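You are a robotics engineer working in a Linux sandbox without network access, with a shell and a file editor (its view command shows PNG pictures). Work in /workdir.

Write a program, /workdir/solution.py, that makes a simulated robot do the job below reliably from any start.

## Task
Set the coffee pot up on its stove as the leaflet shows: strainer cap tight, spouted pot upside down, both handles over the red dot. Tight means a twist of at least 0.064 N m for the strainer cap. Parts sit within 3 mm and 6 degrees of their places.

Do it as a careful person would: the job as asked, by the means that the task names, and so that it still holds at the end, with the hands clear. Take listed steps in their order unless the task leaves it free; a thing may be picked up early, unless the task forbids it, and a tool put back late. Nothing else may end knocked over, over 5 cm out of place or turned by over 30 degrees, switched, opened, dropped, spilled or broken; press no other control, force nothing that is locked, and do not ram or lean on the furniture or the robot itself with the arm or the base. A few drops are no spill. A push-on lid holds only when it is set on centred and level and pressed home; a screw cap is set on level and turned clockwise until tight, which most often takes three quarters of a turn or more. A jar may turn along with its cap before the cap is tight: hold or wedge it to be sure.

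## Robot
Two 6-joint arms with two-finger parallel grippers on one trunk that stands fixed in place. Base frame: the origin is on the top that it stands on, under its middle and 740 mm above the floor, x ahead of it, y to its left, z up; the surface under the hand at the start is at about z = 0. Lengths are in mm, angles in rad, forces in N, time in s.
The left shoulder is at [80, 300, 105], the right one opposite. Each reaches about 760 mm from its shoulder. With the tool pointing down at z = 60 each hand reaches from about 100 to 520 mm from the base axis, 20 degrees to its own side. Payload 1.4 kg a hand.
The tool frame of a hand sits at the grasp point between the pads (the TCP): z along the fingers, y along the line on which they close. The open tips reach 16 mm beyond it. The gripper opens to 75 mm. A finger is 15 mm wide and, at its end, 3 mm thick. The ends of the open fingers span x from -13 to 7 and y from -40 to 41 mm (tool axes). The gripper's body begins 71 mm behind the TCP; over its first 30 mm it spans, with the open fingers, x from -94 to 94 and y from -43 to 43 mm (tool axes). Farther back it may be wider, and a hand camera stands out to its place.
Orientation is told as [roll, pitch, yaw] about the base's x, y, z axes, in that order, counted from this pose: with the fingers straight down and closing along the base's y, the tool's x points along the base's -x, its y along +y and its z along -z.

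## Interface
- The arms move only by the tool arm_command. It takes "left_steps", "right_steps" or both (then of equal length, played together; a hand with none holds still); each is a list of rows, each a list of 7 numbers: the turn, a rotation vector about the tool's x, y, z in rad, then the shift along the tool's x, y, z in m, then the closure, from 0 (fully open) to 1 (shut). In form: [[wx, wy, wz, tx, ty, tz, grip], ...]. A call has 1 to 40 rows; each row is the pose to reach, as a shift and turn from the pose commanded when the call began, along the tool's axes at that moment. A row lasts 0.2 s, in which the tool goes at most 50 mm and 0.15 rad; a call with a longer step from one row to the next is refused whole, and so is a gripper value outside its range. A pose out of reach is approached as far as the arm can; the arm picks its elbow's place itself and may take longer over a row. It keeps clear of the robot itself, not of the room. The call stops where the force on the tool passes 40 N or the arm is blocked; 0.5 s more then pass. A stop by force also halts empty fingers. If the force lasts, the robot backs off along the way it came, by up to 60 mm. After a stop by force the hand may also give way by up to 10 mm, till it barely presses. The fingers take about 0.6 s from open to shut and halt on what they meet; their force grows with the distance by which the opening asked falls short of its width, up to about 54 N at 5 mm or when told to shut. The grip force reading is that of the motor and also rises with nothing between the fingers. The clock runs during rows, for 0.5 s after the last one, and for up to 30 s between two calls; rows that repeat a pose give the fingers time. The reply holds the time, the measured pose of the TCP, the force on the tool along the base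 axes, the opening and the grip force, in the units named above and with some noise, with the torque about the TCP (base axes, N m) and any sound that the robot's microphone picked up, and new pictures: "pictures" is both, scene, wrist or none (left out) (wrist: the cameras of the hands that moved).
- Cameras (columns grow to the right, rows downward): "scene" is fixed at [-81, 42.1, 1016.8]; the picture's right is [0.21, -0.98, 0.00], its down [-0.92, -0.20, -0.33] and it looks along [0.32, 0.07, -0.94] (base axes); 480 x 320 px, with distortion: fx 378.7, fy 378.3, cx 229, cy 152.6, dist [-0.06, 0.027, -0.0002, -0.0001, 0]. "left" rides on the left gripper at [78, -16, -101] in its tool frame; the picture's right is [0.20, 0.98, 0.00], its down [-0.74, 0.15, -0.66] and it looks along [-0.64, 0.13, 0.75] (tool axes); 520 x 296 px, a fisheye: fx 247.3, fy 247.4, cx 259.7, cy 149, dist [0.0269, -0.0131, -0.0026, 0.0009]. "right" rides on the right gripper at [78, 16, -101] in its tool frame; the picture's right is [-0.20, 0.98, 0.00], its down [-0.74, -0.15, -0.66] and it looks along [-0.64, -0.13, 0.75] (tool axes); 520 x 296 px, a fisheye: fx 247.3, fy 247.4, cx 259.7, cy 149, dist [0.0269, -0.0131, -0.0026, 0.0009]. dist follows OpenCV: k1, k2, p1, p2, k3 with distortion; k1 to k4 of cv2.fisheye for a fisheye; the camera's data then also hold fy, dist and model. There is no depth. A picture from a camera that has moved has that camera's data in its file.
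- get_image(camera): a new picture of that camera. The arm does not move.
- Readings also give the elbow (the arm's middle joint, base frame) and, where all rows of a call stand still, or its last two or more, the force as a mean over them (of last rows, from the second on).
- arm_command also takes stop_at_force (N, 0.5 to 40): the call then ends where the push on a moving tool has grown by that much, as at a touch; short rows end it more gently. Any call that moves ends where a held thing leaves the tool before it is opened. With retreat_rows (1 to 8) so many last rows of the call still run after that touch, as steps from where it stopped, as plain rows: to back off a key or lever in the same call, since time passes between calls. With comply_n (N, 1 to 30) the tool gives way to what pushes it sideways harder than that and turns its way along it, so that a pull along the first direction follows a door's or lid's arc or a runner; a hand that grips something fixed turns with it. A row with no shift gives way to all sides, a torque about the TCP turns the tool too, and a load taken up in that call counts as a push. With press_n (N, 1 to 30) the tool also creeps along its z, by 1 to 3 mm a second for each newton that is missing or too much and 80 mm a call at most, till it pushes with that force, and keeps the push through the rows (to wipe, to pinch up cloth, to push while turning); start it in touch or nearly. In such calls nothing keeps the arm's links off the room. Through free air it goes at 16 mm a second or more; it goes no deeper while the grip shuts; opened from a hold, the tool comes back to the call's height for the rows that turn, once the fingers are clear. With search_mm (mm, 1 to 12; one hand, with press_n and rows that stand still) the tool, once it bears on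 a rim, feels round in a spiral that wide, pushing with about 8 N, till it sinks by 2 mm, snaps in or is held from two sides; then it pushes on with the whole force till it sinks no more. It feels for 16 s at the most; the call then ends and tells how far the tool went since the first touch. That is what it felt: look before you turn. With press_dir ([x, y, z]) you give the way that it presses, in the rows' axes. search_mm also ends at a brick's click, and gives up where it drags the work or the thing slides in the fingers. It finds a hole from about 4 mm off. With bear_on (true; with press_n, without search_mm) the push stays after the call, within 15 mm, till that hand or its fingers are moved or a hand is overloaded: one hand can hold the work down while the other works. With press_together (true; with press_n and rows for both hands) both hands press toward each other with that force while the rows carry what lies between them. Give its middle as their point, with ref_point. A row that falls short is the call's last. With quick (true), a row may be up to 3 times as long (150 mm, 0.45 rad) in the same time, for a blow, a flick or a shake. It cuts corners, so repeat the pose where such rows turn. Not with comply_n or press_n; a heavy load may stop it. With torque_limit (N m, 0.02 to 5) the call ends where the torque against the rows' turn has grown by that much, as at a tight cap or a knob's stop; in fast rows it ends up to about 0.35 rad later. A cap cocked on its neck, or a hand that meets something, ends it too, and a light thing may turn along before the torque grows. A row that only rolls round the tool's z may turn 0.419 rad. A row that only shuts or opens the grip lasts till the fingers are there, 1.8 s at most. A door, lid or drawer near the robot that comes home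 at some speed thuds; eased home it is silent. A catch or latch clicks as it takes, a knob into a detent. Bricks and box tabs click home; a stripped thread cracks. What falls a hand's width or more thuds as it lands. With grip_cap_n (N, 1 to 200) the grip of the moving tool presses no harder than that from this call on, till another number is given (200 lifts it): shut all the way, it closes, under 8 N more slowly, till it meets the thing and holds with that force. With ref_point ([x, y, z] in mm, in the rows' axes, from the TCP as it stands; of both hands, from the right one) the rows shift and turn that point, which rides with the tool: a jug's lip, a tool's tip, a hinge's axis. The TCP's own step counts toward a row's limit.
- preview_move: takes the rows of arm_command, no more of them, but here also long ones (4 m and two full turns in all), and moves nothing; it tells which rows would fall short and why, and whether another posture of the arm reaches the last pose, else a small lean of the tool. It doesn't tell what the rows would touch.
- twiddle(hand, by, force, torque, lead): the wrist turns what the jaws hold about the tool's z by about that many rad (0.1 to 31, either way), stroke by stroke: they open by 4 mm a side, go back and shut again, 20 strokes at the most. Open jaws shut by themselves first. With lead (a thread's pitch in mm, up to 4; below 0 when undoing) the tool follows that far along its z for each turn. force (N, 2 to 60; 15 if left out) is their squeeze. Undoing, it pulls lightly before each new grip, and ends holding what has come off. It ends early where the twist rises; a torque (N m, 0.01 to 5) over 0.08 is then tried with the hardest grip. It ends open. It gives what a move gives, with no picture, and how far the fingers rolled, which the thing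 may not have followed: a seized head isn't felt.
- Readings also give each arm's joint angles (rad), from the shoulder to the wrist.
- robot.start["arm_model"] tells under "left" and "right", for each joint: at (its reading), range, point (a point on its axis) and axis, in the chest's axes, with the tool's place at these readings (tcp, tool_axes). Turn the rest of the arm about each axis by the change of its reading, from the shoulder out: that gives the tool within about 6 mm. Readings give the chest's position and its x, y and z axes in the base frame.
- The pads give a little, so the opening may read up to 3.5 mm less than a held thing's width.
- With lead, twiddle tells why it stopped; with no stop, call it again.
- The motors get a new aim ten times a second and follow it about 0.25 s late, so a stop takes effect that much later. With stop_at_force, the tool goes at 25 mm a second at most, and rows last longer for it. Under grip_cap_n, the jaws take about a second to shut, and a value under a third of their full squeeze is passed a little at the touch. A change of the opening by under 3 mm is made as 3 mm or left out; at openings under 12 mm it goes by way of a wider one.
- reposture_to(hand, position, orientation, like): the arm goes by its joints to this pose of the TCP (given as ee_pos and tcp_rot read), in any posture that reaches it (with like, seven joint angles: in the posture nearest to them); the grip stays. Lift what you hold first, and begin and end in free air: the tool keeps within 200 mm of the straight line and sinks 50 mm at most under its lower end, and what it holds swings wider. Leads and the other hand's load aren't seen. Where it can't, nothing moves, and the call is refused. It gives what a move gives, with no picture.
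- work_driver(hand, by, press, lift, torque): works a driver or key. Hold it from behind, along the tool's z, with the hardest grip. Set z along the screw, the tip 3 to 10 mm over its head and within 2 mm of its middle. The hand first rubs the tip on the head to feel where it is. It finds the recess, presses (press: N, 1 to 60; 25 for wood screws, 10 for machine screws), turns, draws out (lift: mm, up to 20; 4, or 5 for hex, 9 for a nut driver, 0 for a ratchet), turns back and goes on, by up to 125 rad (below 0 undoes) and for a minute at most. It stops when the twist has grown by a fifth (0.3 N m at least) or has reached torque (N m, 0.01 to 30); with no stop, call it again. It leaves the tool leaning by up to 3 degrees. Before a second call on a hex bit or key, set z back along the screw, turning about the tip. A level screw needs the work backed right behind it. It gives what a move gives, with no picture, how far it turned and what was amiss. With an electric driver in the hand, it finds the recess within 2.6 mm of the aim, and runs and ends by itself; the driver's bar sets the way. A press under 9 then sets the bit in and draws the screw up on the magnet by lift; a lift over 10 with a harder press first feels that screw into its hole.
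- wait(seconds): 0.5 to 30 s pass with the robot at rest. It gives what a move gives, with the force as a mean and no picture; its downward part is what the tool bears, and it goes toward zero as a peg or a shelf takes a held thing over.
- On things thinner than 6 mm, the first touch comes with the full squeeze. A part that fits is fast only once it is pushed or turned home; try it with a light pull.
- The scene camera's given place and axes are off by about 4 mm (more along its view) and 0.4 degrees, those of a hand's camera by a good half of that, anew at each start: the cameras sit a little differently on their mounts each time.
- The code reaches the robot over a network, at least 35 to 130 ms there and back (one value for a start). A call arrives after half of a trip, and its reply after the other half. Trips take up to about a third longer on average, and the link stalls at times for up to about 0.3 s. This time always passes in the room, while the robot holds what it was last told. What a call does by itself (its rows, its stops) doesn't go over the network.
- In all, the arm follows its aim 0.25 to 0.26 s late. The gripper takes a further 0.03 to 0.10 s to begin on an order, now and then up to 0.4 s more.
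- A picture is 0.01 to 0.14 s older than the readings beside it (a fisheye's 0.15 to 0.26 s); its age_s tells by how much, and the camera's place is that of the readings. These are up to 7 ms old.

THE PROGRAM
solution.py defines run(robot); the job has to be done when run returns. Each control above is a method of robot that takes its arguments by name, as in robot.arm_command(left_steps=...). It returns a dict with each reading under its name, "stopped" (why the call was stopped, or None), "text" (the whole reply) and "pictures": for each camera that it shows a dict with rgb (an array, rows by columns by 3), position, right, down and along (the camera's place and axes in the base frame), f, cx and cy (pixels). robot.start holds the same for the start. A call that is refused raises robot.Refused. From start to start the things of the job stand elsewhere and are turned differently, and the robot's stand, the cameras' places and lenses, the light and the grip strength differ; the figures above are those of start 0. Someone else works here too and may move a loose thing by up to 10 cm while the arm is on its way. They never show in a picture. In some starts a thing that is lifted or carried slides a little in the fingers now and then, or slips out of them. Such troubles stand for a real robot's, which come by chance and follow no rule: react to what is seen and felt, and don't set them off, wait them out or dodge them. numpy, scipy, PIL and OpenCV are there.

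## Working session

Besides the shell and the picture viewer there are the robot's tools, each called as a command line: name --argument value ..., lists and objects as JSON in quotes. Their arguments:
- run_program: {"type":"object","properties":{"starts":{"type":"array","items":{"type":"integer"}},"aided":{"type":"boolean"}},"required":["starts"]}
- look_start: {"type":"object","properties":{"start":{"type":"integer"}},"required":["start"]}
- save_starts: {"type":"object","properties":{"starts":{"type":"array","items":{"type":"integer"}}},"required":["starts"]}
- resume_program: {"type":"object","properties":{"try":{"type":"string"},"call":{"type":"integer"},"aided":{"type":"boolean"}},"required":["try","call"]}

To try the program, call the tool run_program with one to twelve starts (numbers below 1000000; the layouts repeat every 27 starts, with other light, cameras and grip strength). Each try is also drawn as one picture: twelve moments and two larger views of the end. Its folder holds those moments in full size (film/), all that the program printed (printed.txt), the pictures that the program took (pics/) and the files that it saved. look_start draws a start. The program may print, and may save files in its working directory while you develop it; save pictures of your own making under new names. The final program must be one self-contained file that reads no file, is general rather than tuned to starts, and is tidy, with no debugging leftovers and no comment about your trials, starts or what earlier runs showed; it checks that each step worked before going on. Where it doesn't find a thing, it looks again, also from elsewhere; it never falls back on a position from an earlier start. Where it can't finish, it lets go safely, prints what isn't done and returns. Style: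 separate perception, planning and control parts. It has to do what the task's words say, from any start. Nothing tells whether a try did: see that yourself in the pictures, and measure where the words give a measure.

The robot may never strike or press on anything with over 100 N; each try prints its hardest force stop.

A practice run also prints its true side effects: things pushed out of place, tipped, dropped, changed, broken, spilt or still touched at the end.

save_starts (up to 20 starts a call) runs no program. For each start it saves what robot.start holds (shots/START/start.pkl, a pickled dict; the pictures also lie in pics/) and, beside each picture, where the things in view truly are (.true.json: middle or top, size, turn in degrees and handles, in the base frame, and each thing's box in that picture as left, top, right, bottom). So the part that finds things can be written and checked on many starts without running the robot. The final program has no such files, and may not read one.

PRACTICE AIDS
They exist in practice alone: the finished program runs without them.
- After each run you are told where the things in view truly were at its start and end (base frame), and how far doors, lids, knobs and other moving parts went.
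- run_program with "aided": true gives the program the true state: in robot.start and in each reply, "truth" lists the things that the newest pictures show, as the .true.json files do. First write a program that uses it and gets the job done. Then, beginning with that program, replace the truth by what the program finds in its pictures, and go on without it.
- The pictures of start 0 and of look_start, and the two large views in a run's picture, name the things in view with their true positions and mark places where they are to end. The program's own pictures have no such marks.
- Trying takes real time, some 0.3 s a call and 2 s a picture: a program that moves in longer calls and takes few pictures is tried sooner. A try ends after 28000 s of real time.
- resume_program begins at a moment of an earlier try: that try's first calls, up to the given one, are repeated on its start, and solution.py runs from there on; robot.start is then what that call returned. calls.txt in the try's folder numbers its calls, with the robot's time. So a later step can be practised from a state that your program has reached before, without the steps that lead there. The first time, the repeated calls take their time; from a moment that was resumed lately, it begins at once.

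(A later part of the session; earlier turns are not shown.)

```bash
cd /workdir && cat src/6_planning.py
```

```text
# ======================================================================================
# Planning
# ======================================================================================

JOINT_MARGIN = 0.04
ROUTE_MARGIN = 12.0
SLIDING_ROOM = 10.0
LEANS = (-0.6, -0.45, -0.3, -0.15, 0.0, 0.12, 0.25, 0.38, 0.52, 0.68, 0.85)
TURNS = np.arange(36) * 2 * pi / 36

# hold: the tool's pose in the part's frame. goal: where the part goes. opening: of the fingers on the way in.
Transfer = namedtuple("Transfer", "merit hand hold goal opening")


def stance(position, yaw, lean, bank=0.0):
    """A pose of the tool. With lean, the camera's side is lower and the fingers point ahead."""
    return pose(position, rot_z(yaw) @ rot_y(-lean) @ rot_x(bank) @ DOWN)


def to_polar(hand, tool):
    """Swing, radius, height, yaw from the radius, lean and bank, round the arm's foot."""
    x, y, z = tool[:3, 3] - FOOT[hand]
    axes, swing = tool[:3, :3] @ DOWN, atan2(y, x)
    return np.array([swing, hypot(x, y), z, wrap(atan2(axes[1, 0], axes[0, 0]) - swing),
                     asin(axes[2, 0]), atan2(axes[2, 1], axes[2, 2])])


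def from_polar(hand, polar):
    swing, radius, z, yaw, lean, bank = polar
    return stance(FOOT[hand] + (radius * cos(swing), radius * sin(swing), z), swing + yaw, lean, bank)


def backed_off(tool, distance):
    return tool @ pose((0, 0, -distance))


def straight_line(start, end, step=6.0):
    """Poses from one to another, without the first."""
    twist = to_twist(inverse(start) @ end)
    count = int(max(norm(twist[:3]), 150 * norm(twist[3:])) / step) + 1
    return [start @ from_twist(twist * k / count) for k in range(1, count + 1)]


def hold_on(name, turn, lean):
    """The tool's pose in the frame of a part that it holds."""
    part = PARTS[name]
    height = part.tip_height + part.depth * cos(lean) + 5.5 * abs(sin(lean))
    return stance((0, 0, height), turn, lean) @ pose((-1, 0, part.depth - 15.5))


class Space:
    """What one arm, with what it holds, has to keep clear of."""

    def __init__(self, eyes, hand, opening=None, without=()):
        world = self.world = eyes.world
        self.hand, self.barred = hand, eyes.barred[hand]
        self.fingers = finger_balls(eyes.opening[hand] if opening is None else opening)
        held = [name for name in world.with_riders(hand)[1:] if name not in without]
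        self.load = np.vstack([np.zeros((0, 3))] + [solid.placed(world.relative(name, hand)[0]).outline()
                                                    for name in held for solid in THINGS[name].solids])
        self.load = np.vstack([self.load, self.load - SLIDING_ROOM * world.pose_of(hand)[2, :3]])
        things = [solid for name in world.things() if name not in (*held, *without)
                  for solid in eyes.solids_of(name)]
        self.solids = SolidSet(things + eyes.fixtures)
        self.berths = np.array([0] * len(things) + [5 if solid in ARM_STANDS else 12 for solid in eyes.fixtures])[:, None]
        self.other_arm = None

    def mind_other_arm(self, eyes):
        self.other_arm = eyes.balls_of(other_hand(self.hand))
        return self

    def joints(self, tool, margin=JOINT_MARGIN):
        q = self.world.joints_at(self.hand, tool)
        return q if is_in_range(q, margin) else None

    def clearance(self, tool, over_table=True):
        """The least gap at a pose of the tool, in mm; far below zero if the arm cannot get there."""
        q = self.joints(tool)
        if q is None:
            return -1000.0
        balls = arm_balls(self.hand, q, self.fingers, tool)
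        balls = np.vstack([balls, np.column_stack([carry(tool, self.load), np.zeros(len(self.load))])])
        moving, hand = balls[2:], balls[13:]
        gaps = [(self.solids.distances(moving[:, :3]) - self.berths - moving[:, 3]).min(), body_gap(self.hand, q),
                *(100 * norm(q - barred) - 25 for barred in self.barred)]
        if len(self.load):
            gaps.append(ball_gap(balls[:7], balls[-len(self.load):]) - 10)
        if over_table:
            gaps.append((hand[:, 2] - hand[:, 3]).min())
        if self.other_arm is not None:
            gaps.append(ball_gap(moving, self.other_arm) - 20)
        return min(gaps)

    def lowest_point(self, tool):
        return carry(tool, np.vstack([self.load, self.fingers[:, :3]]))[:, 2].min()

    def route(self, start, end, margin=ROUTE_MARGIN):
        """Poses of the tool that lead from one pose to another, keeping a held part about level."""
        if self.joints(end, 0.01) is None:
            raise Trouble(f"a pose is out of the {self.hand} arm's reach")
        return Router(self, start, end, margin).route()

    def has_route(self, start, end):
        try:
            return bool(self.route(start, end, ROUTE_MARGIN / 2))
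        except Trouble:
            return False


class Router:
    """Finds a way between two poses of the tool, in polar terms round the arm's foot."""

    SCALE = np.array([300, 1, 1, 110, 150, 150])

    def __init__(self, space, start, end, margin):
        self.space, self.margin = space, margin
        self.tool_at = partial(from_polar, space.hand)
        self.ends = np.array([to_polar(space.hand, start), to_polar(space.hand, end)])
        self.end_gaps = np.array([max(space.clearance(start), -25), max(space.clearance(end), 0)]) - 1
        self.hang = max(tool[2, 3] - space.lowest_point(tool) for tool in (start, end))

    def is_clear(self, polar):
        """Near the ends it may be as tight as it is there."""
        allowed = (self.end_gaps + norm((self.ends - polar) * self.SCALE) / 8).min()
        return self.space.clearance(self.tool_at(polar)) >= min(allowed, self.margin)

    def between(self, start, end):
        return np.linspace(start, end, int(norm((end - start) * self.SCALE) / 12) + 2)[1:]

    def is_open(self, start, end):
        polars = self.between(start, end)[:-1]
        return all(self.is_clear(polars[k]) for k in sorted(range(len(polars)), key=lambda k: (k + 2) % 4))

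    def above(self, polar, floor, tilt):
        """The pose raised until all that hangs from the hand is over a height, tilted, and drawn into reach."""
        candidates = [polar + (0, shift, max(floor + self.hang - polar[2], 30 * tilt), 0, tilt, 0)
                      for shift in (0, -15, 15, -30, 30, -45, 50, -60, -80, -100, -130)]
        return next(filter(self.is_clear, candidates), None)

    def plain_ways(self):
        """Straight where it is near or high; else over the loose things. Tilted a little, the hand gets higher."""
        start, end = self.ends
        if norm(self.tool_at(start)[:3, 3] - self.tool_at(end)[:3, 3]) < 70 or self.ends[:, 2].min() - self.hang > 80:
            yield [start, end]
        for tilt, floor in itertools.product((0, 0.15, 0.3, 0.45), (82, 110, 150, 60, 200)):
            first, last = self.above(start, floor, tilt), self.above(end, floor, tilt)
            if first is not None and last is not None:
                yield [start, first, last, end]
                for share in (0.3, 0.7):
                    middle = self.above(first + share * (last - first) + (0, 30, 0, 0, 0, 0), floor, 0.15)
                    if middle is not None:
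                        yield [start, first, middle, last, end]

    def random_way(self):
        """Grows a tree from each end toward random poses until the two meet."""
        random = np.random.default_rng(0)
        spread = np.array([0.3, 0, 0, 0.6, 0 if len(self.space.load) else 0.4, 0])
        trees = [[[end]] for end in self.ends]
        for count in range(900):
            goal = self.ends[0] + (self.ends[1] - self.ends[0]) * random.uniform(size=6) + random.normal(size=6) * spread
            goal[1:3] = random.uniform(110, 560), random.uniform(15, 200) + self.hang
            goal[4] += random.uniform(-0.05, 0.45)
            first = self.grow(trees[count % 2], goal, 8)
            second = self.grow(trees[1 - count % 2], first[-1], 100)
            if np.allclose(first[-1], second[-1]):
                return self.shortened((first + second[-2::-1])[::-1 if count % 2 else 1])
        raise Trouble(f"the {self.space.hand} arm finds no clear way")

    def grow(self, tree, goal, steps):
        """Lengthens the branch that ends nearest to a pose toward it, and returns that branch."""
        branch = tree[norm((np.array([branch[-1] for branch in tree]) - goal) * self.SCALE).argmin()]
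        for polar in itertools.takewhile(self.is_clear, self.between(branch[-1], goal)[:steps]):
            branch = branch + [polar]
            tree.append(branch)
        return branch

    def shortened(self, stops):
        kept, k = [stops[0]], 0
        while k < len(stops) - 1:
            k = next(j for j in range(len(stops) - 1, k, -1) if j == k + 1 or self.is_open(stops[k], stops[j]))
            kept.append(stops[k])
        return kept

    def route(self):
        stops = next((way for way in self.plain_ways() if all(map(self.is_open, way, way[1:]))), None)
        stops = stops or self.random_way()
        return [self.tool_at(polar) for start, end in zip(stops, stops[1:]) for polar in self.between(start, end)]


def other_hand(hand):
    return HANDS[hand == HANDS[0]]


def parking_place(space, swing):
    """A high pose, swung outward by about an angle."""
    poses = [from_polar(space.hand, (-MIRROR[space.hand] * turn, radius, 235, 0, 0.5, 0))
             for turn in swing + np.array([0, 0.4, -0.4, 0.8, -0.8, -1.2]) for radius in (235, 205)]
    return max(poses, key=lambda tool: min(space.clearance(tool), 26))


def lookouts(hand):
    """High poses from which the hand's camera, all in all, sees the table on its side."""
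    return [from_polar(hand, (MIRROR[hand] * swing, radius, 190, MIRROR[hand] * yaw, 0.2, 0))
            for swing, radius, yaw in ((0.9, 230, 0.9), (1.3, 200, 1.2), (0.8, 230, 0), (0.1, 260, 0.4),
                                       (0.1, 260, -0.8), (-0.8, 230, -0.8), (0.5, 300, 1.7))]


def best_view(space, point, margin, turn=0.0):
    """A pose from which the hand's camera sees a point from above, yawed by about an angle from the radius."""
    swing = to_polar(space.hand, pose(point))[0]
    choices = itertools.product(np.arange(-4, 5) * 0.4, (-0.25, 0.0, 0.2, 0.4, 0.6, 0.75), (105, 140, 190, 250), (0.3, 0))

    def cost(choice):
        yaw, lean, distance, offset = choice
        return abs(yaw - turn) + 2 * abs(lean) + distance / 100 + 2 * (0.3 - offset)

    for yaw, lean, distance, offset in sorted(choices, key=cost):
        tool = stance(point, swing + yaw, lean) @ pose((offset * distance, 0, -distance))
        if tool[2, 3] > 100 and space.joints(tool, 0.1) is not None and space.clearance(tool) > margin:
            return tool
    return None


def free_spots(eyes, name):
    """Places on the table with room for a part, those between the arms first."""
    others = set(eyes.world.things()) - set(eyes.world.with_riders(name))
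    solids = SolidSet([solid for other in others for solid in eyes.solids_of(other)] + eyes.fixtures)
    spots = lattice(range(140, 361, 20), range(-380, 381, 20), [10])
    room = solids.distances(spots).min(0)
    chosen = []
    for k in np.argsort(norm(spots - (240, 0, 10)) - 3 * np.minimum(room, 110)):
        if room[k] > 55 and all(norm(spots[k] - spot) > 70 for spot in chosen) and eyes.is_on_table(spots[k], 25):
            chosen.append(spots[k])
    return [upright(x, y) for x, y, _ in chosen]


def spot_for_held(eyes, hand):
    """A roomy place near by to which a hand can take what it holds or, failing that, the one under it."""
    world, space = eyes.world, Space(eyes, hand).mind_other_arm(eyes)
    name = world.held_by(hand)
    here = world.pose_of(name)

    def tools(place):
        return [raised(place, height) @ inverse(world.value[name]) for height in (TransferPlanner.LIFT, 0, 60)]

    def room(place):
        return min(space.clearance(tool, over_table=False) for tool in tools(place))

    for spot in sorted(free_spots(eyes, name), key=lambda spot: norm(spot[:3, 3] - here[:3, 3]))[:8]:
        places = (spot @ upright(yaw=yaw_of(here) + turn) for turn in sorted(wrap(TURNS), key=abs))
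        place = next((place for place in places if room(place) > 18), None)
        if place is not None and space.has_route(world.pose_of(hand), tools(place)[0]):
            return place
    below = upright(*here[:2, 3], 0, yaw_of(here))
    if room(below) < -2 or not eyes.is_on_table(below[:3, 3], -30):
        raise Trouble(f"there is no room to put the {name} down")
    return below


def level(place):
    return upright(*place[:3, 3], yaw_of(place))


class Stack:
    """Where the parts belong, and whether they are there."""

    # Screwing the cap takes the boiler along a little, so it is set on that much the other way.
    HEAD_START = radians(3.5)

    def __init__(self, world):
        self.world = world
        self.cap_sunk = 0.0
        self.is_cap_tight = False

    def height_of(self, name):
        return PARTS[name].seat - self.cap_sunk * (name == "cap")

    def height_over_table(self, name):
        return self.height_of(name) + self.height_over_table(PARTS[name].base) if name in PARTS else 0.0

    def seat_of(self, name):
        """Where a part belongs: on the axis of what carries it, turned as the stove is."""
        yaw = yaw_of(self.world.pose_of("stove")) + self.HEAD_START * (name == "boiler" and not self.cap_sunk)
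        x, y, _ = carry(self.world.pose_of(PARTS[name].base), (0, 0, self.height_of(name)))
        return upright(x, y, self.height_over_table(name), yaw)

    def miss_of(self, name):
        """The pose of a part's foot, seen from its seat."""
        return inverse(self.seat_of(name)) @ self.world.pose_of(name)

    def is_seated(self, name):
        if self.world.parent.get(name) != PARTS[name].base:
            return False
        miss = self.miss_of(name)
        return norm(miss[:2, 3]) < 2.8 and miss[2, 3] < 2.0 and tilt_of(miss) < radians(3.5)

    def is_in_place(self, name, degrees):
        """Whether a part is seated, with its handle so near to its aim and the boiler's load near the stove's axis."""
        if not self.is_seated(name) or not THINGS[name].has_yaw:
            return self.is_seated(name)
        off_axis = max(norm(self.world.relative(rider, "stove")[0][:2, 3]) for rider in self.world.with_riders(name))
        return (abs(yaw_of(self.miss_of(name))) < radians(degrees) and (name == "pot" or off_axis < 0.7 * degrees)
                and abs(yaw_of(self.world.relative(name, "stove")[0])) < radians(5))

    def settle(self, released=None):
        """Takes in that the seated parts, and those that were just let go, rest on their seats."""
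        for name in PARTS:
            if name == released or (name, released) == ("basket", "cap"):
                self.world.rest(name, self.height_of(name), PARTS[name].play)
            elif self.is_seated(name):
                self.world.rest(name, self.height_of(name), 3 * PARTS[name].play)

    def nudge(self, strength=1.0):
        """Takes in that the boiler may have been touched."""
        if self.world.parent.get("boiler") == "stove":
            self.world.loosen("boiler", strength * spread_of(0.5, 0.1, 0.008, 0.015))

    def is_boiler_upset(self):
        return self.world.parent.get("boiler") == "stove" and not self.is_seated("boiler")


class TransferPlanner:
    """Chooses the hand and the hold with which a part goes from its place to another.

    After setbacks it varies its choice, the more so the more there were.
    """

    HOVER, LIFT = 75.0, 25.0

    def __init__(self, eyes, name, setbacks, opening):
        random = np.random.default_rng(setbacks)
        self.whims = {key: random.uniform(0, 1.5 * setbacks) for key in (*HANDS, *LEANS, *range(1, 13))}
        self.world, self.name, self.part = eyes.world, name, PARTS[name]
        self.eyes, self.moving, self.opening = eyes, eyes.world.with_riders(name), opening
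        self.wide = {hand: Space(eyes, hand, opening, self.moving) for hand in HANDS}
        self.narrow = {hand: Space(eyes, hand, self.part.width + 4, self.moving) for hand in HANDS}
        self.holds = self.own_holds()

    def own_holds(self):
        """The holds that leave the part's handle and spout free, with a merit each."""
        solids = THINGS[self.name].solids
        holds = {}
        for k, lean in itertools.product(range(len(TURNS)), LEANS):
            hold = hold_on(self.name, TURNS[k], lean)
            gap = 20.0
            if THINGS[self.name].has_yaw:
                balls = np.vstack([finger_balls(self.part.width), palm_balls("left"), palm_balls("right")])
                gap = (SolidSet(solids[1:]).distances(carry(hold, balls[:, :3])) - balls[:, 3]).min()
            if gap > 7:
                off = abs(lean - self.part.lean)
                holds[k, lean] = min(gap, 16) / 2 - 10 * off - 12 * off ** 2
        return holds

    def merit_of(self, space, tools, least, enough):
        """Grows with the room round the hand and to the joints' ends; None if there is too little."""
        joints = [space.joints(tool, 2 * JOINT_MARGIN) for tool in tools]
        if any(q is None for q in joints):
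            return None
        gap = min(space.clearance(tool, over_table=False) for tool in tools)
        palm = carry(tools[0], palm_balls(space.hand)[:, :3])[:, 2] - palm_balls(space.hand)[:, 3]
        slack = min(min((q - JOINT_LOW).min(), (JOINT_HIGH - q).min()) for q in joints)
        if gap < least or palm.min() < 8:
            return None
        return 8 * (min(gap, enough) - least) / (enough - least) + 20 * min(slack, 0.25)

    def in_the_open(self, hand, tool):
        return self.merit_of(self.wide[hand], [tool, backed_off(tool, self.HOVER), raised(tool, self.LIFT)], 4, 20)

    def on_stove(self, hand, tool):
        least, enough = (-6, 3) if self.name == "burner" else (-3, 1)
        return self.merit_of(self.narrow[hand], [raised(tool, 2), raised(tool, self.part.entry + 14)], least, enough)

    def liking(self, hand, k, lean):
        return self.holds.get((k, lean), -50) / 2 + self.whims[hand] + self.whims[lean] + self.whims[1 + k // 3]

    def options(self, place, judge):
        """The merit of each hand and hold with the part at a place."""
        merits = {(hand, k, lean): judge(hand, place @ hold_on(self.name, TURNS[k], lean))
                  for hand in HANDS if norm(place[:2, 3] - FOOT[hand][:2]) < 680 for k, lean in self.holds}
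        return {key: merit + self.liking(*key) for key, merit in merits.items() if merit is not None}

    def best(self, picks, drops, goal):
        """The best transfer that both ends allow. A round part may arrive turned."""
        best = None
        for (hand, k, lean), merit in picks.items():
            for j in [k] if THINGS[self.name].has_yaw else range(len(TURNS)):
                if (hand, j, lean) in drops and (best is None or merit + drops[hand, j, lean] > best.merit):
                    best = Transfer(merit + drops[hand, j, lean], hand, hold_on(self.name, TURNS[k], lean),
                                    goal @ upright(yaw=TURNS[j] - TURNS[k]), self.opening)
        return best

    def has_room(self, place):
        points = np.vstack([solid.placed(place).outline() for solid in THINGS[self.name].solids])
        return self.wide[HANDS[0]].solids.distances(points).min() > 18

    def plan(self, goal):
        """A transfer to the goal or, if no hand can do that in one go, to a spot on the way.

        Returns it, or None, and whether it leads to the goal.
        """
        picks = self.options(level(self.world.pose_of(self.name)), self.in_the_open)
        drops = self.options(goal, self.on_stove)
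        direct = self.best(picks, drops, goal)
        if not picks or (direct is not None and direct.merit > 23):
            return direct, True
        best = (direct.merit + 4, direct, True) if direct else (-np.inf, None, False)
        for spot in free_spots(self.eyes, self.name)[:14]:
            at_spot = {(hand, k, lean): self.in_the_open(hand, spot @ hold_on(self.name, TURNS[k], lean))
                       for hand, lean in {key[::2] for key in (*picks, *drops)} for k in range(len(TURNS))}
            for turn in range(0, len(TURNS), 2 if THINGS[self.name].has_yaw else len(TURNS)):
                if not self.has_room(spot @ upright(yaw=TURNS[turn])):
                    continue
                there = {(hand, (k - turn) % len(TURNS), lean): merit + self.liking(hand, (k - turn) % len(TURNS), lean)
                         for (hand, k, lean), merit in at_spot.items() if merit is not None}
                first, second = self.best(picks, there, spot @ upright(yaw=TURNS[turn])), self.best(there, drops, goal)
                if first and second and min(first.merit, second.merit) > best[0]:
                    best = (min(first.merit, second.merit), first, False)
            if best[0] > 27:
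                break
        return best[1:]


def plan_transfer(eyes, name, goal, setbacks):
    """Plans with the fingers wide open or, where there is no room for that, just wide enough."""
    for opening in (FULL_OPENING, PARTS[name].width + 10):
        transfer, is_direct = TransferPlanner(eyes, name, setbacks, opening).plan(goal)
        if transfer is not None:
            return transfer, is_direct
    raise Trouble(f"no hand can bring the {name} to the stove")


# A clockwise stroke round the cap: the hand, its lean, the hold's first yaw, and how far it turns.
Stroke = namedtuple("Stroke", "merit hand lean start span")
SHORTEST_STROKE = 0.62


def can_press(space, tool):
    """Whether the open hand has room at a pose and over it, and the arm can be told to press there."""
    q = space.joints(tool, 0.12)
    if q is None or min(space.clearance(tool), space.clearance(raised(tool, 25))) < 7:
        return False
    command = q + press_offset(space.hand, q, FULL_PRESS)
    return is_in_range(command, 0.06) and body_gap(space.hand, command) > 12


def plan_stroke(eyes, preferred, setbacks):
    """The longest stroke that a hand can make, with a liking for one hand and for a slight lean."""
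    place, random = pose(eyes.world.pose_of("cap")[:3, 3]), np.random.default_rng(setbacks)
    strokes = []
    for hand, lean in itertools.product(HANDS, [lean for lean in LEANS if lean > 0]):
        space = Space(eyes, hand, FULL_OPENING, ["cap"])
        is_free = [can_press(space, place @ hold_on("cap", yaw, lean)) for yaw in TURNS]
        liking = 4 * (hand == preferred) - 15 * abs(lean - 0.25) + random.uniform(0, 3 * setbacks)
        for first in range(len(TURNS)):
            longest = max(17 - 2 * setbacks, 6)
            count = next((n for n in range(longest) if not is_free[first - n]), longest)
            span = (count - 1) * TURNS[1]
            if span > SHORTEST_STROKE:
                off_middle = abs(space.joints(place @ hold_on("cap", TURNS[first - count // 2], lean))[5])
                strokes.append(Stroke(count - off_middle + liking, hand, lean, TURNS[first], span))
    if not strokes:
        raise Trouble("no hand can turn the cap")
    return max(strokes, key=lambda stroke: stroke.merit)
```

```bash
cd /workdir && cat src/8_job.py | head -290
```

```text
# ======================================================================================
# The job: finding everything
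# ======================================================================================

class Survey:
    """Finds the things and sees each from close by, which also shows the arms' errors."""

    def __init__(self, crew):
        self.crew, self.eyes, self.world = crew, crew.eyes, crew.world
        self.mottle = {}
        self.calibrated = set()

    def scan_scene(self, pictures=None):
        pictures = pictures or self.crew.robot.get_image(camera="scene")["pictures"]
        picture = self.eyes.prepare("scene", pictures["scene"])
        if self.eyes.leaflet is None:
            self.eyes.find_leaflet(picture)
        self.eyes.map_table(picture)
        self.eyes.scan(picture, 8)

    def searches(self):
        """Searches from one place after another, and pauses after each."""
        for swing in (0.5, 1.2):
            for hand in HANDS:
                self.crew.park(hand, swing)
            self.scan_scene()
            yield
            self.scan_scene()
            yield
        for hand in HANDS:
            for tool in lookouts(hand):
                self.crew.park(other_hand(hand))
                if self.crew.space(hand).clearance(tool) > 25:
                    self.crew.travel(hand, tool, 25, look=True)
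                    self.crew.look(hand)
                    self.eyes.scan(self.crew.last_picture, 15)
                    yield

    def calibrate(self, hand):
        """Looks at the stove from several sides."""
        if hand not in self.calibrated and "stove" in self.eyes.confirmed:
            self.calibrated.add(hand)
            for turn in (0, 1.2, -1.2):
                self.crew.view(hand, "stove", turn, 35)

    def confirm(self, name):
        """Sees a find from close by, or gives it up."""
        for hand, turn in itertools.product(self.crew.hands_by_distance(name), (0, 1.0)):
            self.calibrate(hand)
            if self.crew.view(hand, name, turn, 35 if name == "stove" else 25):
                self.eyes.confirmed.add(name)
                if name in CANS:
                    self.mottle[name] = self.eyes.unevenness(self.crew.last_picture, name)
                return
        self.eyes.forget(name)

    def tell_cans_apart(self):
        if all(self.world.parent[name] is None for name in CANS) and self.mottle["pot"] > self.mottle["boiler"]:
            places = [self.world.pose_of(name) for name in CANS]
            for name, place in zip(CANS, places[::-1]):
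                self.world.put(name, None, place, on_table(3, 0.25))
            self.mottle = dict(zip(CANS, sorted(self.mottle.values(), reverse=True)))

    def complete(self):
        """Goes on until every thing is confirmed."""
        searches = self.searches()
        while len(self.eyes.confirmed) < len(THINGS):
            if next(searches, True):
                missing = ", ".join(name for name in THINGS if name not in self.eyes.confirmed)
                raise Trouble(f"could not find the {missing}")
            finds = [name for name in self.world.things() if name not in self.eyes.confirmed]
            for name in sorted(finds, key=lambda name: (name != "stove", self.crew.hands_by_distance(name))):
                self.confirm(name)
        self.tell_cans_apart()
        for hand in HANDS:
            self.calibrate(hand)


# ======================================================================================
# The job: handling the parts
# ======================================================================================

# How a part may move as it is gripped, and afterwards, along and about the tool's axes.
AT_THE_GRIP = np.array([0.4, 1.3, 0.3, 0.008, 0.005, 0.02])
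IN_THE_FINGERS = np.array([0.15, 0.05, 0.15, 0.001, 0.004, 0.002])
RETRY_OFFSETS = [(0, 0), (0, 0), (1.3, 0), (-1.3, 0), (0, 1.3), (0, -1.3)]

# The boiler's handle nearly outweighs it: let go with the handle up, it would rock over the posts.
HANDLE_DIP = radians(2)


def descent(entry):
    """The heights of a part on its way down: close together where it may catch, the last under its seat."""
    last = -1.5
    heights = [height for height in (entry - 5, entry - 11) if height > last + 3]
    return heights + list(np.linspace(entry - 11, last, int(max(entry - 11, 0) / 13) + 2)[1:])


class Handling:
    """Picks parts up, and sets them on the stove or on the table."""

    def __init__(self, crew, stack):
        self.crew, self.eyes, self.world, self.stack = crew, crew.eyes, crew.world, stack

    def is_holding(self, hand):
        name = self.world.held_by(hand)
        return name is not None and self.crew.arms[hand].opening > PARTS[name].width - 5

    def check_hold(self, hand):
        if not self.is_holding(hand):
            raise Trouble(f"the {self.world.held_by(hand)} is no longer in the fingers")

    def expect(self, hand, name):
        """Looks for a part, which has to show itself or by what it carries."""
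        if not self.crew.look(hand, name) & set(self.world.with_riders(name)):
            raise Missing(name)

    def bring(self, name, setbacks):
        """Takes a part to its seat, or to a spot from which it can be taken there."""
        seat = self.stack.seat_of(name)
        transfer, is_direct = plan_transfer(self.eyes, name, seat, setbacks)
        turn = pose(rotation=rot_z(yaw_of(inverse(seat) @ transfer.goal)) @ rot_y(HANDLE_DIP * (name == "boiler")))
        is_seated, is_near = self.stack.is_seated(name), norm(self.stack.miss_of(name)[:3, 3]) < 10
        self.crew.park(other_hand(transfer.hand))
        if transfer.opening < FULL_OPENING:
            self.crew.arms[transfer.hand].set_opening(transfer.opening)
        self.reach_for(name, transfer.hand, transfer.hold)
        self.grip(name, transfer.hand)
        if is_direct and is_near:
            self.seat(name, transfer.hand, turn, 2.5 if is_seated else min(PARTS[name].entry, 11) + 3)
            return
        self.lift(name, transfer.hand)
        checkpoint(self, name + " held", transfer=transfer, turn=turn)
        if is_direct:
            self.put_on(name, transfer.hand, turn)
        else:
            self.put_down(name, transfer.hand, transfer.goal)

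    # --- picking up

    def reach_for(self, name, hand, hold):
        """Brings the open fingers round a part, looking on the way."""
        arm, planned = self.crew.arms[hand], self.world.pose_of(name)

        def grasp():
            return level(self.world.pose_of(name)) @ hold

        def check():
            self.expect(hand, name)
            change = inverse(planned) @ self.world.pose_of(name)
            if norm(change[:3, 3]) > 15 or abs(yaw_of(change)) > 0.3:
                raise Trouble(f"the {name} has been moved")

        top = max(carry(self.world.pose_of(rider), (0, 0, THINGS[rider].height))[2]
                  for rider in self.world.with_riders(name))
        just_above = top - planned[2, 3] - PARTS[name].tip_height + 14
        self.crew.travel(hand, backed_off(grasp(), TransferPlanner.HOVER), look=True)
        check()
        arm.go(backed_off(grasp(), just_above), CARRYING, look=True)
        check()
        arm.go(grasp(), look=True)
        check()
        self.home_in(hand, grasp, name)

    def home_in(self, hand, target, name):
        arm = self.crew.arms[hand]
        for tolerance in (1.3, 1.5, 1.8, 2.2):
            if norm(arm.tool[:3, 3] - target()[:3, 3]) > tolerance:
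                arm.go(target(), look=True)
                self.crew.look(hand, name)

    def grip(self, name, hand):
        arm, width = self.crew.arms[hand], PARTS[name].width
        self.world.hand_over(name, hand)
        arm.set_opening(width + 6, 2)
        arm.set_opening(width - 10, 4, pictures="wrist")
        self.world.loosen(name, AT_THE_GRIP)
        if abs(arm.opening - width) > 4.5:
            raise Trouble(f"the fingers did not close on the {name}")
        self.crew.look(hand, name)

    def lift(self, name, hand):
        """Lifts a part clear. One that slides in the fingers is put down again, for a better hold."""
        arm, place, gripped = self.crew.arms[hand], self.world.pose_of(name), self.world.value[name]
        is_on_stove = norm(self.stack.miss_of(name)[:2, 3]) < 30
        height = PARTS[name].entry + 10 - self.stack.miss_of(name)[2, 3] if is_on_stove else TransferPlanner.LIFT
        arm.go(raised(arm.tool, height), look=True)
        self.check_hold(hand)
        self.world.loosen(name, 2 * IN_THE_FINGERS)
        is_seen = name in self.crew.look(hand, name)
        if not is_seen or norm((self.world.value[name] - gripped)[:3, 3]) > GRIP_DEPTH[name] / 2:
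            if not is_on_stove:
                self.put_down(name, hand, upright(*place[:2, 3], 0, yaw_of(place)))
            raise Trouble(f"the {name} has slid in the fingers")

    # --- putting on the stove

    def tool_for(self, name, turn, height):
        """The pose of the tool that holds a part over its seat."""
        return raised(self.stack.seat_of(name), height) @ turn @ inverse(self.world.value[name])

    def look_at_work(self, name, hand):
        """Looks at a held part and its seat. Returns the things that were seen."""
        self.check_hold(hand)
        return self.crew.look(hand, name, PARTS[name].base)

    def hover(self, name, hand, turn):
        """Brings a part over its seat, so high that it stays clear even if it has slid, and looks."""
        space, entry = self.crew.space(hand), PARTS[name].entry
        tools = [self.tool_for(name, turn, entry + room) for room in np.linspace(min(GRIP_DEPTH[name] + 6, 30), 14, 5)]
        self.crew.travel(hand, next((tool for tool in tools if space.clearance(tool) > 3), tools[-1]), look=True)
        self.world.loosen(name, 2 * IN_THE_FINGERS)
        seen = self.look_at_work(name, hand)
        if name not in seen:
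            raise Trouble(f"the {name} cannot be made out in the fingers")
        if not seen & set(self.world.with_riders("stove")):
            raise Missing("stove")

    def put_on(self, name, hand, turn):
        self.hover(name, hand, turn)
        if norm(self.stack.miss_of(name)[:2, 3]) > 15:
            self.hover(name, hand, turn)
        self.crew.arms[hand].go(self.tool_for(name, turn, PARTS[name].entry + 8), look=True)
        self.look_at_work(name, hand)
        self.seat(name, hand, turn, PARTS[name].entry + 3)

    def seat(self, name, hand, turn, height):
        """Centres a held part at a height, lowers it, and lets go; tries again where it catches."""
        for count, offset in enumerate(RETRY_OFFSETS, 1):
            aim = turn @ pose((*offset, 0))
            self.align(name, hand, aim, height)
            above = self.crew.arms[hand].tool
            # A cap that has caught the thread would take the basket with it, so it is never carried off.
            if self.lower(name, hand, aim, height) or (name == "cap" and count == len(RETRY_OFFSETS)):
                self.leave_on_stove(name, hand)
                return
            self.back_out(name, hand, above)
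        raise Trouble(f"the {name} does not go onto its seat")

    def align(self, name, hand, aim, height):
        """Holds a part at a height over its seat, and corrects until it is centred."""
        for attempt in range(7):
            self.crew.arms[hand].go(self.tool_for(name, aim, height), is_free=height > PARTS[name].entry, look=True)
            self.look_at_work(name, hand)
            miss = inverse(aim) @ self.stack.miss_of(name)
            if norm(miss[:2, 3]) < 0.6 + 0.15 * attempt and abs(yaw_of(miss)) < 0.015 and miss[2, 3] < height + 2.5:
                return

    def lower(self, name, hand, aim, start):
        """Lowers a part onto its seat in steps. Tells whether it got there."""
        for height in descent(min(start, PARTS[name].entry)):
            self.crew.arms[hand].go(self.tool_for(name, aim, height), is_free=False, look=True)
            self.world.loosen(name, IN_THE_FINGERS)
            self.stack.nudge()
            self.look_at_work(name, hand)
            miss = self.stack.miss_of(name)
            if miss[2, 3] > max(height, 0) + 4 or (height > 0 and self.stack.is_boiler_upset()):
                return False
        handle_dip = -miss[2, 0]
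        return miss[2, 3] < PARTS[name].guided and (name != "boiler" or handle_dip > HANDLE_DIP / 4)

    def back_out(self, name, hand, above):
        """Goes up again by the way it came, and checks that the boiler still stands."""
        self.crew.arms[hand].go(above, is_free=False, look=True)
        self.stack.nudge(4)
        self.look_at_work(name, hand)
        self.stack.settle()
        if self.stack.is_boiler_upset():
            raise Trouble("the boiler has been pushed off its seat")

    def leave_on_stove(self, name, hand):
        self.world.hand_over(name, PARTS[name].base)
        self.stack.nudge()
        self.let_go(name, hand)
        self.world.loosen(name, spread_of(1.0, 3, 0.04, 0.02))
        self.stack.settle(name)
        self.expect(hand, name)

    # --- putting down

    def put_down(self, name, hand, place):
        arm = self.crew.arms[hand]
        self.crew.travel(hand, raised(place, TransferPlanner.LIFT) @ inverse(self.world.value[name]), look=True)
        self.check_hold(hand)
        self.world.loosen(name, 2 * IN_THE_FINGERS)
        self.crew.look(hand, name)
        for height in (16, 7, -2):
            target = raised(place, height) @ inverse(self.world.value[name])
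            arm.go(target, is_free=False)
            if arm.tool[2, 3] > target[2, 3] + 5:
```

```bash
cd /workdir && cat src/8_job.py | tail -n +291; cat dev_tail.py; cat e10.py
```

```text
                break
        self.drop_from_mind(name, 3)
        self.let_go(name, hand)
        self.expect(hand, name)

    def drop_from_mind(self, name, doubt):
        """Takes a part to stand on the table, under where it was last."""
        place = self.world.pose_of(name)
        self.world.put(name, None, upright(*place[:2, 3], 0, yaw_of(place)), on_table(doubt, 0.03 * doubt))

    def let_go(self, name, hand):
        """Opens the fingers and rises clear of the part."""
        arm = self.crew.arms[hand]
        arm.set_opening(PARTS[name].width + 6, 4)
        arm.set_opening(FULL_OPENING, 2)
        self.rise(hand)

    def rise(self, hand):
        """Goes straight up, as far as the arm can, until the fingers are over all that is near them."""
        arm, space = self.crew.arms[hand], self.crew.space(hand)
        tops = [solid.outline()[:, 2].max() for name in self.world.things() if name not in self.world.with_riders(hand)
                for solid in self.eyes.solids_of(name) if norm(solid.frame[:2, 3] - arm.tool[:2, 3]) < 70]
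        heights = np.linspace(max(max(tops, default=0) + 12 - space.lowest_point(arm.tool), 5), 0, 8)
        height = next((height for height in heights if space.joints(raised(arm.tool, height)) is not None), 0)
        arm.go(raised(arm.tool, height), look=True)


# ======================================================================================
# The job: screwing the cap down
# ======================================================================================

THREAD_ANGLE = 2 * pi * THREAD_LENGTH / THREAD_PITCH
LONG_STEP, SHORT_STEP, LAST_BIT = 0.3, 0.08, 0.22
TIGHT = 0.1


class Screwing:
    """Turns the cap in strokes. Pressing down keeps basket and boiler from turning along.

    Long strokes with a light press run the cap down the thread. Under the full press the fingers
    creep down the cap toward the basket, so it is drawn tight in a short stroke from a fresh grip,
    until the twist stands TIGHT (N m) above what the free thread and the joints' friction gave.
    """

    def __init__(self, handling):
        self.handling, self.crew, self.world, self.stack = handling, handling.crew, handling.world, handling.stack
        self.turned = 0.0
        self.free_twists = [0.06]

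    def hold(self, stroke, angle):
        """The pose of the tool round the cap, at an angle from the stroke's start."""
        return pose(self.world.pose_of("cap")[:3, 3] + (0, 0, 0.7)) @ hold_on("cap", stroke.start - angle, stroke.lean)

    def tighten(self, setbacks):
        stroke = plan_stroke(self.crew.eyes, self.crew.nearest_hand("cap"), setbacks)
        hand, arm = stroke.hand, self.crew.arms[stroke.hand]
        self.turned = THREAD_ANGLE * self.stack.cap_sunk / THREAD_LENGTH
        self.crew.park(other_hand(hand))
        self.crew.travel(hand, raised(self.hold(stroke, 0), 25), look=True)
        self.look(hand)
        arm.go(self.hold(stroke, 0), look=True)
        for _ in range(int(1.5 * THREAD_ANGLE / stroke.span) + 7):
            self.look(hand)
            self.grip(stroke)
            angle = self.run_down(stroke) if self.turned < THREAD_ANGLE - LAST_BIT - 0.1 else self.draw_tight(stroke)
            self.release(stroke)
            if self.stack.is_cap_tight:
                break
            arm.follow([self.hold(stroke, back) for back in np.linspace(angle, 0, 16)], CARRYING, look=True)
        self.handling.rise(hand)
        self.world.loosen("cap", spread_of(0, 2, 0, 0))
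        self.look(hand)
        if not self.stack.is_cap_tight:
            raise Trouble("the cap does not come tight")

    def look(self, hand):
        """Checks the count of the turns against how far the cap is seen to have sunk."""
        self.handling.expect(hand, "cap")
        gap = self.stack.miss_of("cap")[2, 3]
        if abs(gap) > 1.4:
            self.stack.is_cap_tight = self.stack.is_cap_tight and gap < 0
            self.stack.cap_sunk = np.clip(self.stack.cap_sunk - gap, 0, THREAD_LENGTH)
            self.turned = THREAD_ANGLE * self.stack.cap_sunk / THREAD_LENGTH

    def grip(self, stroke):
        arm, width = self.crew.arms[stroke.hand], PARTS["cap"].width
        self.handling.home_in(stroke.hand, partial(self.hold, stroke, 0), "cap")
        arm.set_opening(width + 6, 2)
        arm.set_opening(width - 10, 4)
        if abs(arm.opening - width) > 4.5:
            raise Trouble("the fingers did not close on the cap")

    def release(self, stroke):
        self.crew.arms[stroke.hand].relax()
        self.crew.arms[stroke.hand].set_opening(FULL_OPENING, 4)
        self.world.loosen("cap", spread_of(0.1, 0.6, 0.002, 0))
        self.world.loosen("boiler", spread_of(0.8, 0.1, 0.004, 0.05))

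    def run_down(self, stroke):
        """One stroke along the free thread. Returns its angle."""
        span = min(stroke.span, THREAD_ANGLE - LAST_BIT - self.turned)
        steps = self.turn(stroke, np.linspace(0, span, int(span / LONG_STEP) + 2), LIGHT_PRESS)
        self.free_twists += [twist for angle, twist in steps if angle < SHORTEST_STROKE]
        return span

    def draw_tight(self, stroke):
        """One short stroke past the thread's end, at which the twist has to be high. Returns its angle."""
        angles, twists = zip(*self.turn(stroke, np.arange(0, SHORTEST_STROKE, SHORT_STEP), FULL_PRESS))
        # Half a turn beyond the thread's end, the basket can only have turned along with a tight cap.
        self.stack.is_cap_tight = (np.mean(twists[-3:]) > np.median(self.free_twists) + TIGHT
                                   or self.turned > THREAD_ANGLE + pi)
        return angles[-1]

    def turn(self, stroke, angles, push):
        """Turns the gripped cap from angle to angle. Yields each with the twist there."""
        arm, axis = self.crew.arms[stroke.hand], pose(self.world.pose_of("cap")[:3, 3])
        gripped = inverse(axis) @ arm.tool
        for start, end in zip(angles, angles[1:]):
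            twist = arm.press_along([axis @ upright(z=-THREAD_PITCH * angle / (2 * pi), yaw=-angle) @ gripped
                                     for angle in np.linspace(start, end, 2 + int((end - start) / 0.07))], push)
            self.count(end - start)
            yield end, twist

    def count(self, angle):
        self.turned += angle
        sunk = THREAD_LENGTH * min(self.turned / THREAD_ANGLE, 1)
        self.world.value["cap"][2, 3] -= sunk - self.stack.cap_sunk
        self.stack.cap_sunk = sunk


# ======================================================================================
# The job: its steps
# ======================================================================================

ATTEMPTS = 8

Step = namedtuple("Step", "words is_done do")


class Job:
    def __init__(self, robot):
        self.crew = Crew(robot)
        self.world, self.eyes, self.stack = self.crew.world, self.crew.eyes, Stack(self.crew.world)
        self.survey, self.handling = Survey(self.crew), Handling(self.crew, self.stack)
        self.screwing = Screwing(self.handling)
        self.setbacks = 0
        self.straight = set()

    def place(self, name):
        """Brings a part until it is in place; the handles have to be the truer the fewer tries it took."""
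        for degrees in (3, 3, 4, 4.5):
            if self.stack.is_in_place(name, degrees):
                return
            self.straight.discard(name)
            self.handling.bring(name, self.setbacks)
        if not self.stack.is_in_place(name, 5):
            raise Trouble(f"the {name} does not sit in its place")

    def is_cap_on(self):
        return self.world.parent.get("cap") == "basket" and (self.stack.cap_sunk > 1 or self.stack.is_seated("cap"))

    def place_cap(self):
        self.stack.cap_sunk, self.stack.is_cap_tight = 0.0, False
        self.place("cap")

    def tighten_cap(self):
        self.straight.clear()
        self.screwing.tighten(self.setbacks)

    def straighten(self, name):
        """Looks at a can until it is clear where its handle points, and puts it right if it is off."""
        nearest = self.crew.nearest_hand(name)
        self.world.loosen(name, spread_of(0, 0, 0, 0.04))
        for hand, turn in itertools.product((nearest, other_hand(nearest)), (0, 0.8, -0.8)):
            if self.crew.view(hand, name, turn, 20) and self.world.doubt(name, "stove")[5, 5] < radians(0.6) ** 2:
                self.place(name)
                self.straight.add(name)
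                return
        raise Missing(name)

    def steps(self):
        def placing(words, name):
            return Step(words, partial(self.stack.is_seated, name), partial(self.place, name))

        def aiming(name):
            return Step(f"the {name}'s handle over the dot", lambda: name in self.straight, partial(self.straighten, name))

        return [placing("the burner in its ring", "burner"),
                placing("the boiler on the posts", "boiler"),
                placing("the basket in the boiler", "basket"),
                Step("the cap on the basket", self.is_cap_on, self.place_cap),
                Step("the cap tight", lambda: self.stack.is_cap_tight, self.tighten_cap),
                aiming("boiler"),
                placing("the pot on top", "pot"),
                aiming("pot")]

    def open_steps(self):
        return [step for step in self.steps() if not step.is_done()]

    def free_hands(self):
        """Puts down what a hand holds, and brings both hands up from the things."""
        for hand, arm in self.crew.arms.items():
            name = self.world.held_by(hand)
            if name and self.handling.is_holding(hand):
                self.handling.rise(hand)
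                self.handling.put_down(name, hand, spot_for_held(self.eyes, hand))
            elif name:
                self.handling.drop_from_mind(name, 40)
                self.eyes.confirmed.discard(name)
            if arm.closure > 0:
                arm.relax()
                arm.set_opening(FULL_OPENING, 4)
            if self.crew.space(hand).clearance(arm.tool) < ROUTE_MARGIN + 3:
                self.handling.rise(hand)

    def work(self):
        """Does the first step that is open, again and again. After a setback it first frees the
        hands and finds what is lost."""
        attempts = Counter()
        while self.open_steps() and max(attempts.values(), default=0) < ATTEMPTS:
            words = "looking"
            try:
                self.free_hands()
                self.survey.complete()
                for step in self.open_steps()[:1]:
                    words, self.setbacks = step.words, attempts[step.words]
                    checkpoint(self, words)
                    attempts[words] += 1
                    step.do()
                self.stack.settle()
            except Trouble as trouble:
                print("Setback:", trouble)
                attempts["looking"] += words == "looking"
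                if isinstance(trouble, Missing) and self.world.parent.get(trouble.name) not in HANDS:
                    self.eyes.confirmed.discard(trouble.name)

    def run(self):
        self.survey.scan_scene(self.crew.robot.start["pictures"])
        self.work()
        if self.open_steps():
            print("Not done:", "; ".join(step.words for step in self.open_steps()))
        try:
            self.free_hands()
            for hand in HANDS:
                self.crew.park(hand)
        except Trouble as trouble:
            print("The hands may not be clear:", trouble)


def run(robot):
    Job(robot).run()


# ---------------------------------------------------------------- development harness
import pickle as _pk, traceback as _tb, copy as _cp, sys as _sys
np.set_printoptions(precision=2, suppress=True, linewidth=200)
import io as _io
_OUT = _io.StringIO(); _print = print
def print(*a, **k): _print(*a, **k, file=_OUT)
_LOG = []; _S = {'n': 0, 'truth': {}}
def _truth(t):
    n = t['name'].split()[-1]; a = np.radians(t['yaw']); o = {'boiler': -30, 'pot': -14.5, 'stove': -21.5}.get(n, 0)
    return n, np.array([t['centre'][0] + o * cos(a), t['centre'][1] + o * sin(a), t['foot_top_z'][0], t['yaw'], t['tilt']])
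def _where():
    f = _sys._getframe(2); out = []
    while f:
        if isinstance(f.f_locals.get('self'), (Job, Survey, Handling, Screwing)) and f.f_code.co_name[0] != '_': out.append(f.f_code.co_name)
        f = f.f_back
    return '<'.join(out[:3])
class _Robot:
    def __init__(s, r): s.r = r; s.start = r.start; s.Refused = r.Refused
    def __getattr__(s, name):
        def call(**k):
            try: o = getattr(s.r, name)(**k)
            except s.Refused as x: print('#%d REFUSED' % _S['n'], name, x); raise
            _S['n'] += 1
            e = {'n': _S['n'], 'call': name, 'args': k, 'where': _where(), 'reply': {a: b for a, b in o.items() if a not in ('pictures', 'arm_model')}}
            if o.get('pictures'):
                e['pics'] = {c: {**p, 'rgb': cv2.imencode('.png', np.asarray(p['rgb']))[1].tobytes()} for c, p in o['pictures'].items()}
            if 'job' in _S: e['cmd'] = {h: a.commanded for h, a in _S['job'].crew.arms.items()}
            _LOG.append(e)
            if o.get('truth'): _S['truth'] = dict(_truth(t) for t in o['truth'] if 'foot_top_z' in t)
            txt = o.get('text', '')
            snd = [l for l in txt.splitlines() if 'sound' in l.lower() or 'heard' in l.lower()]
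            if o.get('stopped') or snd: print('#%d' % _S['n'], 'STOP/SOUND', o.get('stopped'), snd, e['where'])
            return o
        return call
_SKIP = ('robot', 'eyes', 'world', 'lag', 'reply', 'crew', 'arms', 'survey', 'handling', 'screwing', 'last_picture', 'stack')
def _objects(job):
    o = {'job': job, 'world': job.world, 'eyes': job.eyes, 'survey': job.survey, 'handling': job.handling, 'screwing': job.screwing, 'crew': job.crew, 'stack': job.stack}
    for h, a in job.crew.arms.items(): o[h] = a; o[h + ' lag'] = a.lag
    return o
def checkpoint(_, label, **more):
    more = {k: (tuple(v) if isinstance(v, tuple) else v) for k, v in more.items()}
    print('#%d checkpoint' % _S['n'], label, *(['%s lean %.2f merit %.0f' % (more['transfer'][1], to_polar('left', more['transfer'][2])[4], more['transfer'][0])] if 'transfer' in more else []))
    _LOG.append({'n': _S['n'], 'call': 'checkpoint', 'label': label, 'more': more, 'fixtures': [(f.frame, f.half, f.is_round) for f in _S['job'].eyes.fixtures],
                 'state': _cp.deepcopy({n: {k: v for k, v in o.__dict__.items() if k not in _SKIP and k != 'fixtures'} for n, o in _objects(_S['job']).items()})})
def restore(job, path, n):
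    e = [e for e in _pk.load(open(path, 'rb')) if e['call'] == 'checkpoint' and e['n'] == n][-1]; _S['n'] = n
    for name, o in _objects(job).items(): o.__dict__.update(e['state'].get(name, {}))
    for a in job.crew.arms.values(): a.reply = {}
    job.eyes.fixtures = [Solid(*f) for f in e['fixtures']]
    return e
_fit0, _look0, _init0, _follow0, _press0 = Eyes.fit, Crew.look, Job.__init__, Arm.follow, Arm.press_along
def _fit(s, name, *a, **k):
    f = _fit0(s, name, *a, **k)
    if f: _S.setdefault('fits', []).append('%s %.2f/%d/%.0f' % (name[:3], f.support, len(f.slopes), f.surprise))
    return f
def _look(s, hand, *first):
    _S['fits'] = []; w = s.world
    before = _cp.deepcopy(w.__dict__)
    r = _look0(s, hand, *first)
    _LOG.append({'n': _S['n'], 'call': 'look', 'hand': hand, 'first': first, 'before': before, 'after': _cp.deepcopy({k_: v for k_, v in w.__dict__.items() if k_ != 'covariance'}), 'opening': dict(s.eyes.opening), 'leaflet': s.eyes.leaflet, 'seen': r, 'confirmed': set(s.eyes.confirmed)})
    extra = ''; T = _S['truth']
    for name in first[:1]:
        if name in PARTS and PARTS[name].base in w.things() and w.parent[name] is not None:
            m = _S['job'].stack.miss_of(name)
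            if norm(m[:2, 3]) < 25:
                extra = ' MISS %s y%.1f t%.1f' % (m[:3, 3].round(1), np.degrees(yaw_of(m)) * THINGS[name].has_yaw, np.degrees(-m[2, 0] if name == 'boiler' else tilt_of(m))); b = PARTS[name].base
                if name in T and b in T and 'stove' in T:
                    extra += ' true %s y%.0f t%.0f' % ((rot_z(-radians(T['stove'][3])) @ (T[name][:3] - T[b][:3]) - (0, 0, PARTS[name].seat)).round(1), wrap(radians(T[name][3] - T['stove'][3])) * 57.3 * THINGS[name].has_yaw, T[name][4])
    print('#%d %s %s %s |' % (_S['n'], _where().replace('expect<', '').split('<')[0], hand[0], ','.join(first)), ' '.join(_S['fits']), ('NOT SEEN %s' % (set(first) - r)) if set(first) - r else '', extra)
    return r
def _init(s, robot): _init0(s, robot); _S['job'] = s
def _follow(s, tools, *a, **k):
    q = s.world.joints_at(s.hand, tools[-1]); r = _follow0(s, tools, *a, **k)
    if _VERBOSE: print('#%d   move %s' % (_S['n'], s.hand[0]), 'to', tools[-1][:3, 3].round(0), 'err', (s.tool[:3, 3] - tools[-1][:3, 3]).round(1), 'dq', ((s.joints - q) * 1000).round(0), 'w%.1f' % s.opening)
    return r
def _press(s, tools, push):
    r = _press0(s, tools, push); J = jacobian(s.hand, s.joints); J[:3] /= 1000
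    W = np.linalg.solve(J.T, JOINT_STIFFNESS * (s.joints - joints_for(s.hand, s.commanded) - s.lag.expected(0)))
    print('#%d   press twist %.2f lag-twist %.2f F' % (_S['n'], r, W[5]), s.reply[s.hand + '_wrist_force'], 'err', (s.tool[:3, 3] - tools[-1][:3, 3]).round(1))
    return r
Eyes.fit, Crew.look, Job.__init__, Arm.follow, Arm.press_along = _fit, _look, _init, _follow, _press
_tinit = Trouble.__init__
def _trouble(s, *a):
    Exception.__init__(s, *a); print('#%d TROUBLE' % _S['n'], a, '<'.join(f.name for f in _tb.extract_stack()[::-1][1:7]))
Trouble.__init__ = _trouble
_VERBOSE = False
_run0 = run
def run(robot):
    try: (globals().get('experiment') or _run0)(_Robot(robot))
    except Exception: print(_tb.format_exc())
    finally:
        try:
            T = _S['truth']; T.update(_truth(t) for t in robot.get_image(camera='scene').get('truth') or [] if 'foot_top_z' in t)
            if 'stove' in T: print('FINAL', ' '.join('%s %.1f/%.0f/y%.0f/t%.0f' % (n[:3], norm(T[n][:2] - T['stove'][:2]), T[n][2], wrap(radians(T[n][3] - T['stove'][3])) * 57.3 * THINGS[n].has_yaw, T[n][4]) for n in PARTS if n in T), 'calls', _S['n'])
        except Exception as x: print('nofinal', x)
        print('END', [s.words for s in _S['job'].open_steps()][:1] if 'job' in _S else ''); open('log.txt', 'w').write(_OUT.getvalue())
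        _pk.dump(_LOG, open('log.pkl', 'wb'))
        _print('END', [s.words for s in _S['job'].open_steps()][:1] if 'job' in _S else '', _OUT.getvalue().count('TROUBLE'), 'troubles', 'CRASH' * ('Traceback' in _OUT.getvalue()))
def experiment(robot):
    job=Job(robot); crew,world,eyes=job.crew,job.world,job.eyes
    rnd=np.random.default_rng(int(abs(robot.start['left_ee_pos'][0])*10))
    job.survey.scan_scene(robot.start['pictures']); job.survey.complete()
    for name in rnd.permutation(list(PARTS)):
      name=str(name)
      try:
        p=TransferPlanner(eyes,name,0,FULL_OPENING); picks=p.options(level(world.pose_of(name)),p.in_the_open)
        if not picks: continue
        hand,k,lean=max(picks,key=picks.get); arm=crew.arms[hand]
        crew.park(other_hand(hand))
        job.handling.reach_for(name,hand,hold_on(name,TURNS[k],lean)); job.handling.grip(name,hand)
        p0=world.pose_of(name)[:3,3]
        for h in np.arange(rnd.uniform(50,140),20,-10):
            if crew.space(hand).joints(raised(arm.tool,h)) is not None: break
        arm.go(raised(arm.tool,h),CARRYING)
        arm.set_opening(75,2)
        del world.parent[name]; eyes.confirmed.discard(name)
        crew.park(hand); r=robot.get_image(camera='scene')
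        t=[t for t in r['truth'] if name in t['name']]
        if not t:
            for hd in HANDS: crew.park(hd,1.2)
            r=robot.get_image(camera='scene'); t=[t for t in r['truth'] if name in t['name']]
        if not t: _print(name,'h%.0f'%h,'LOST',end='; '); continue
        t=t[0]; c=np.array(t['centre'])
        _print(name,'h%.0f d%.0f z%.0f tilt %d'%(h,norm(c[:2]-p0[:2]),c[2],t['tilt']),end='; ')
        _LOG.append({'n':_S['n'],'call':'dropped','name':name,'h':h,'truth':t})
        if c[2]<0: continue
        eyes.fixtures.append(cylinder(75 if name in CANS else 35,0,c[2]+30).placed(pose((c[0],c[1],0))))
        if t['tilt']>20:
            hand=min(HANDS,key=lambda hd:norm(c-FOOT[hd])); crew.park(other_hand(hand))
            for turn in (0,1.2,-1.2):
                tool=best_view(crew.space(hand),c,15,turn)
                if tool is not None:
                    crew.travel(hand,tool,15,look=True); crew.look(hand); _LOG.append({'n':_S['n'],'call':'fallen view','name':name,'truth':t})
      except Trouble as x:
        _print(name,'trouble',x,end='; ')
        try: job.free_hands()
        except Trouble: break
```

```bash
cd /workdir && cat src_032/[0-9]_*.py | grep -v '^ *checkpoint(' > solution.py && python3 -c "import ast;ast.parse(open('solution.py').read())" && wc -l solution.py
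```

```text
2353 solution.py
```

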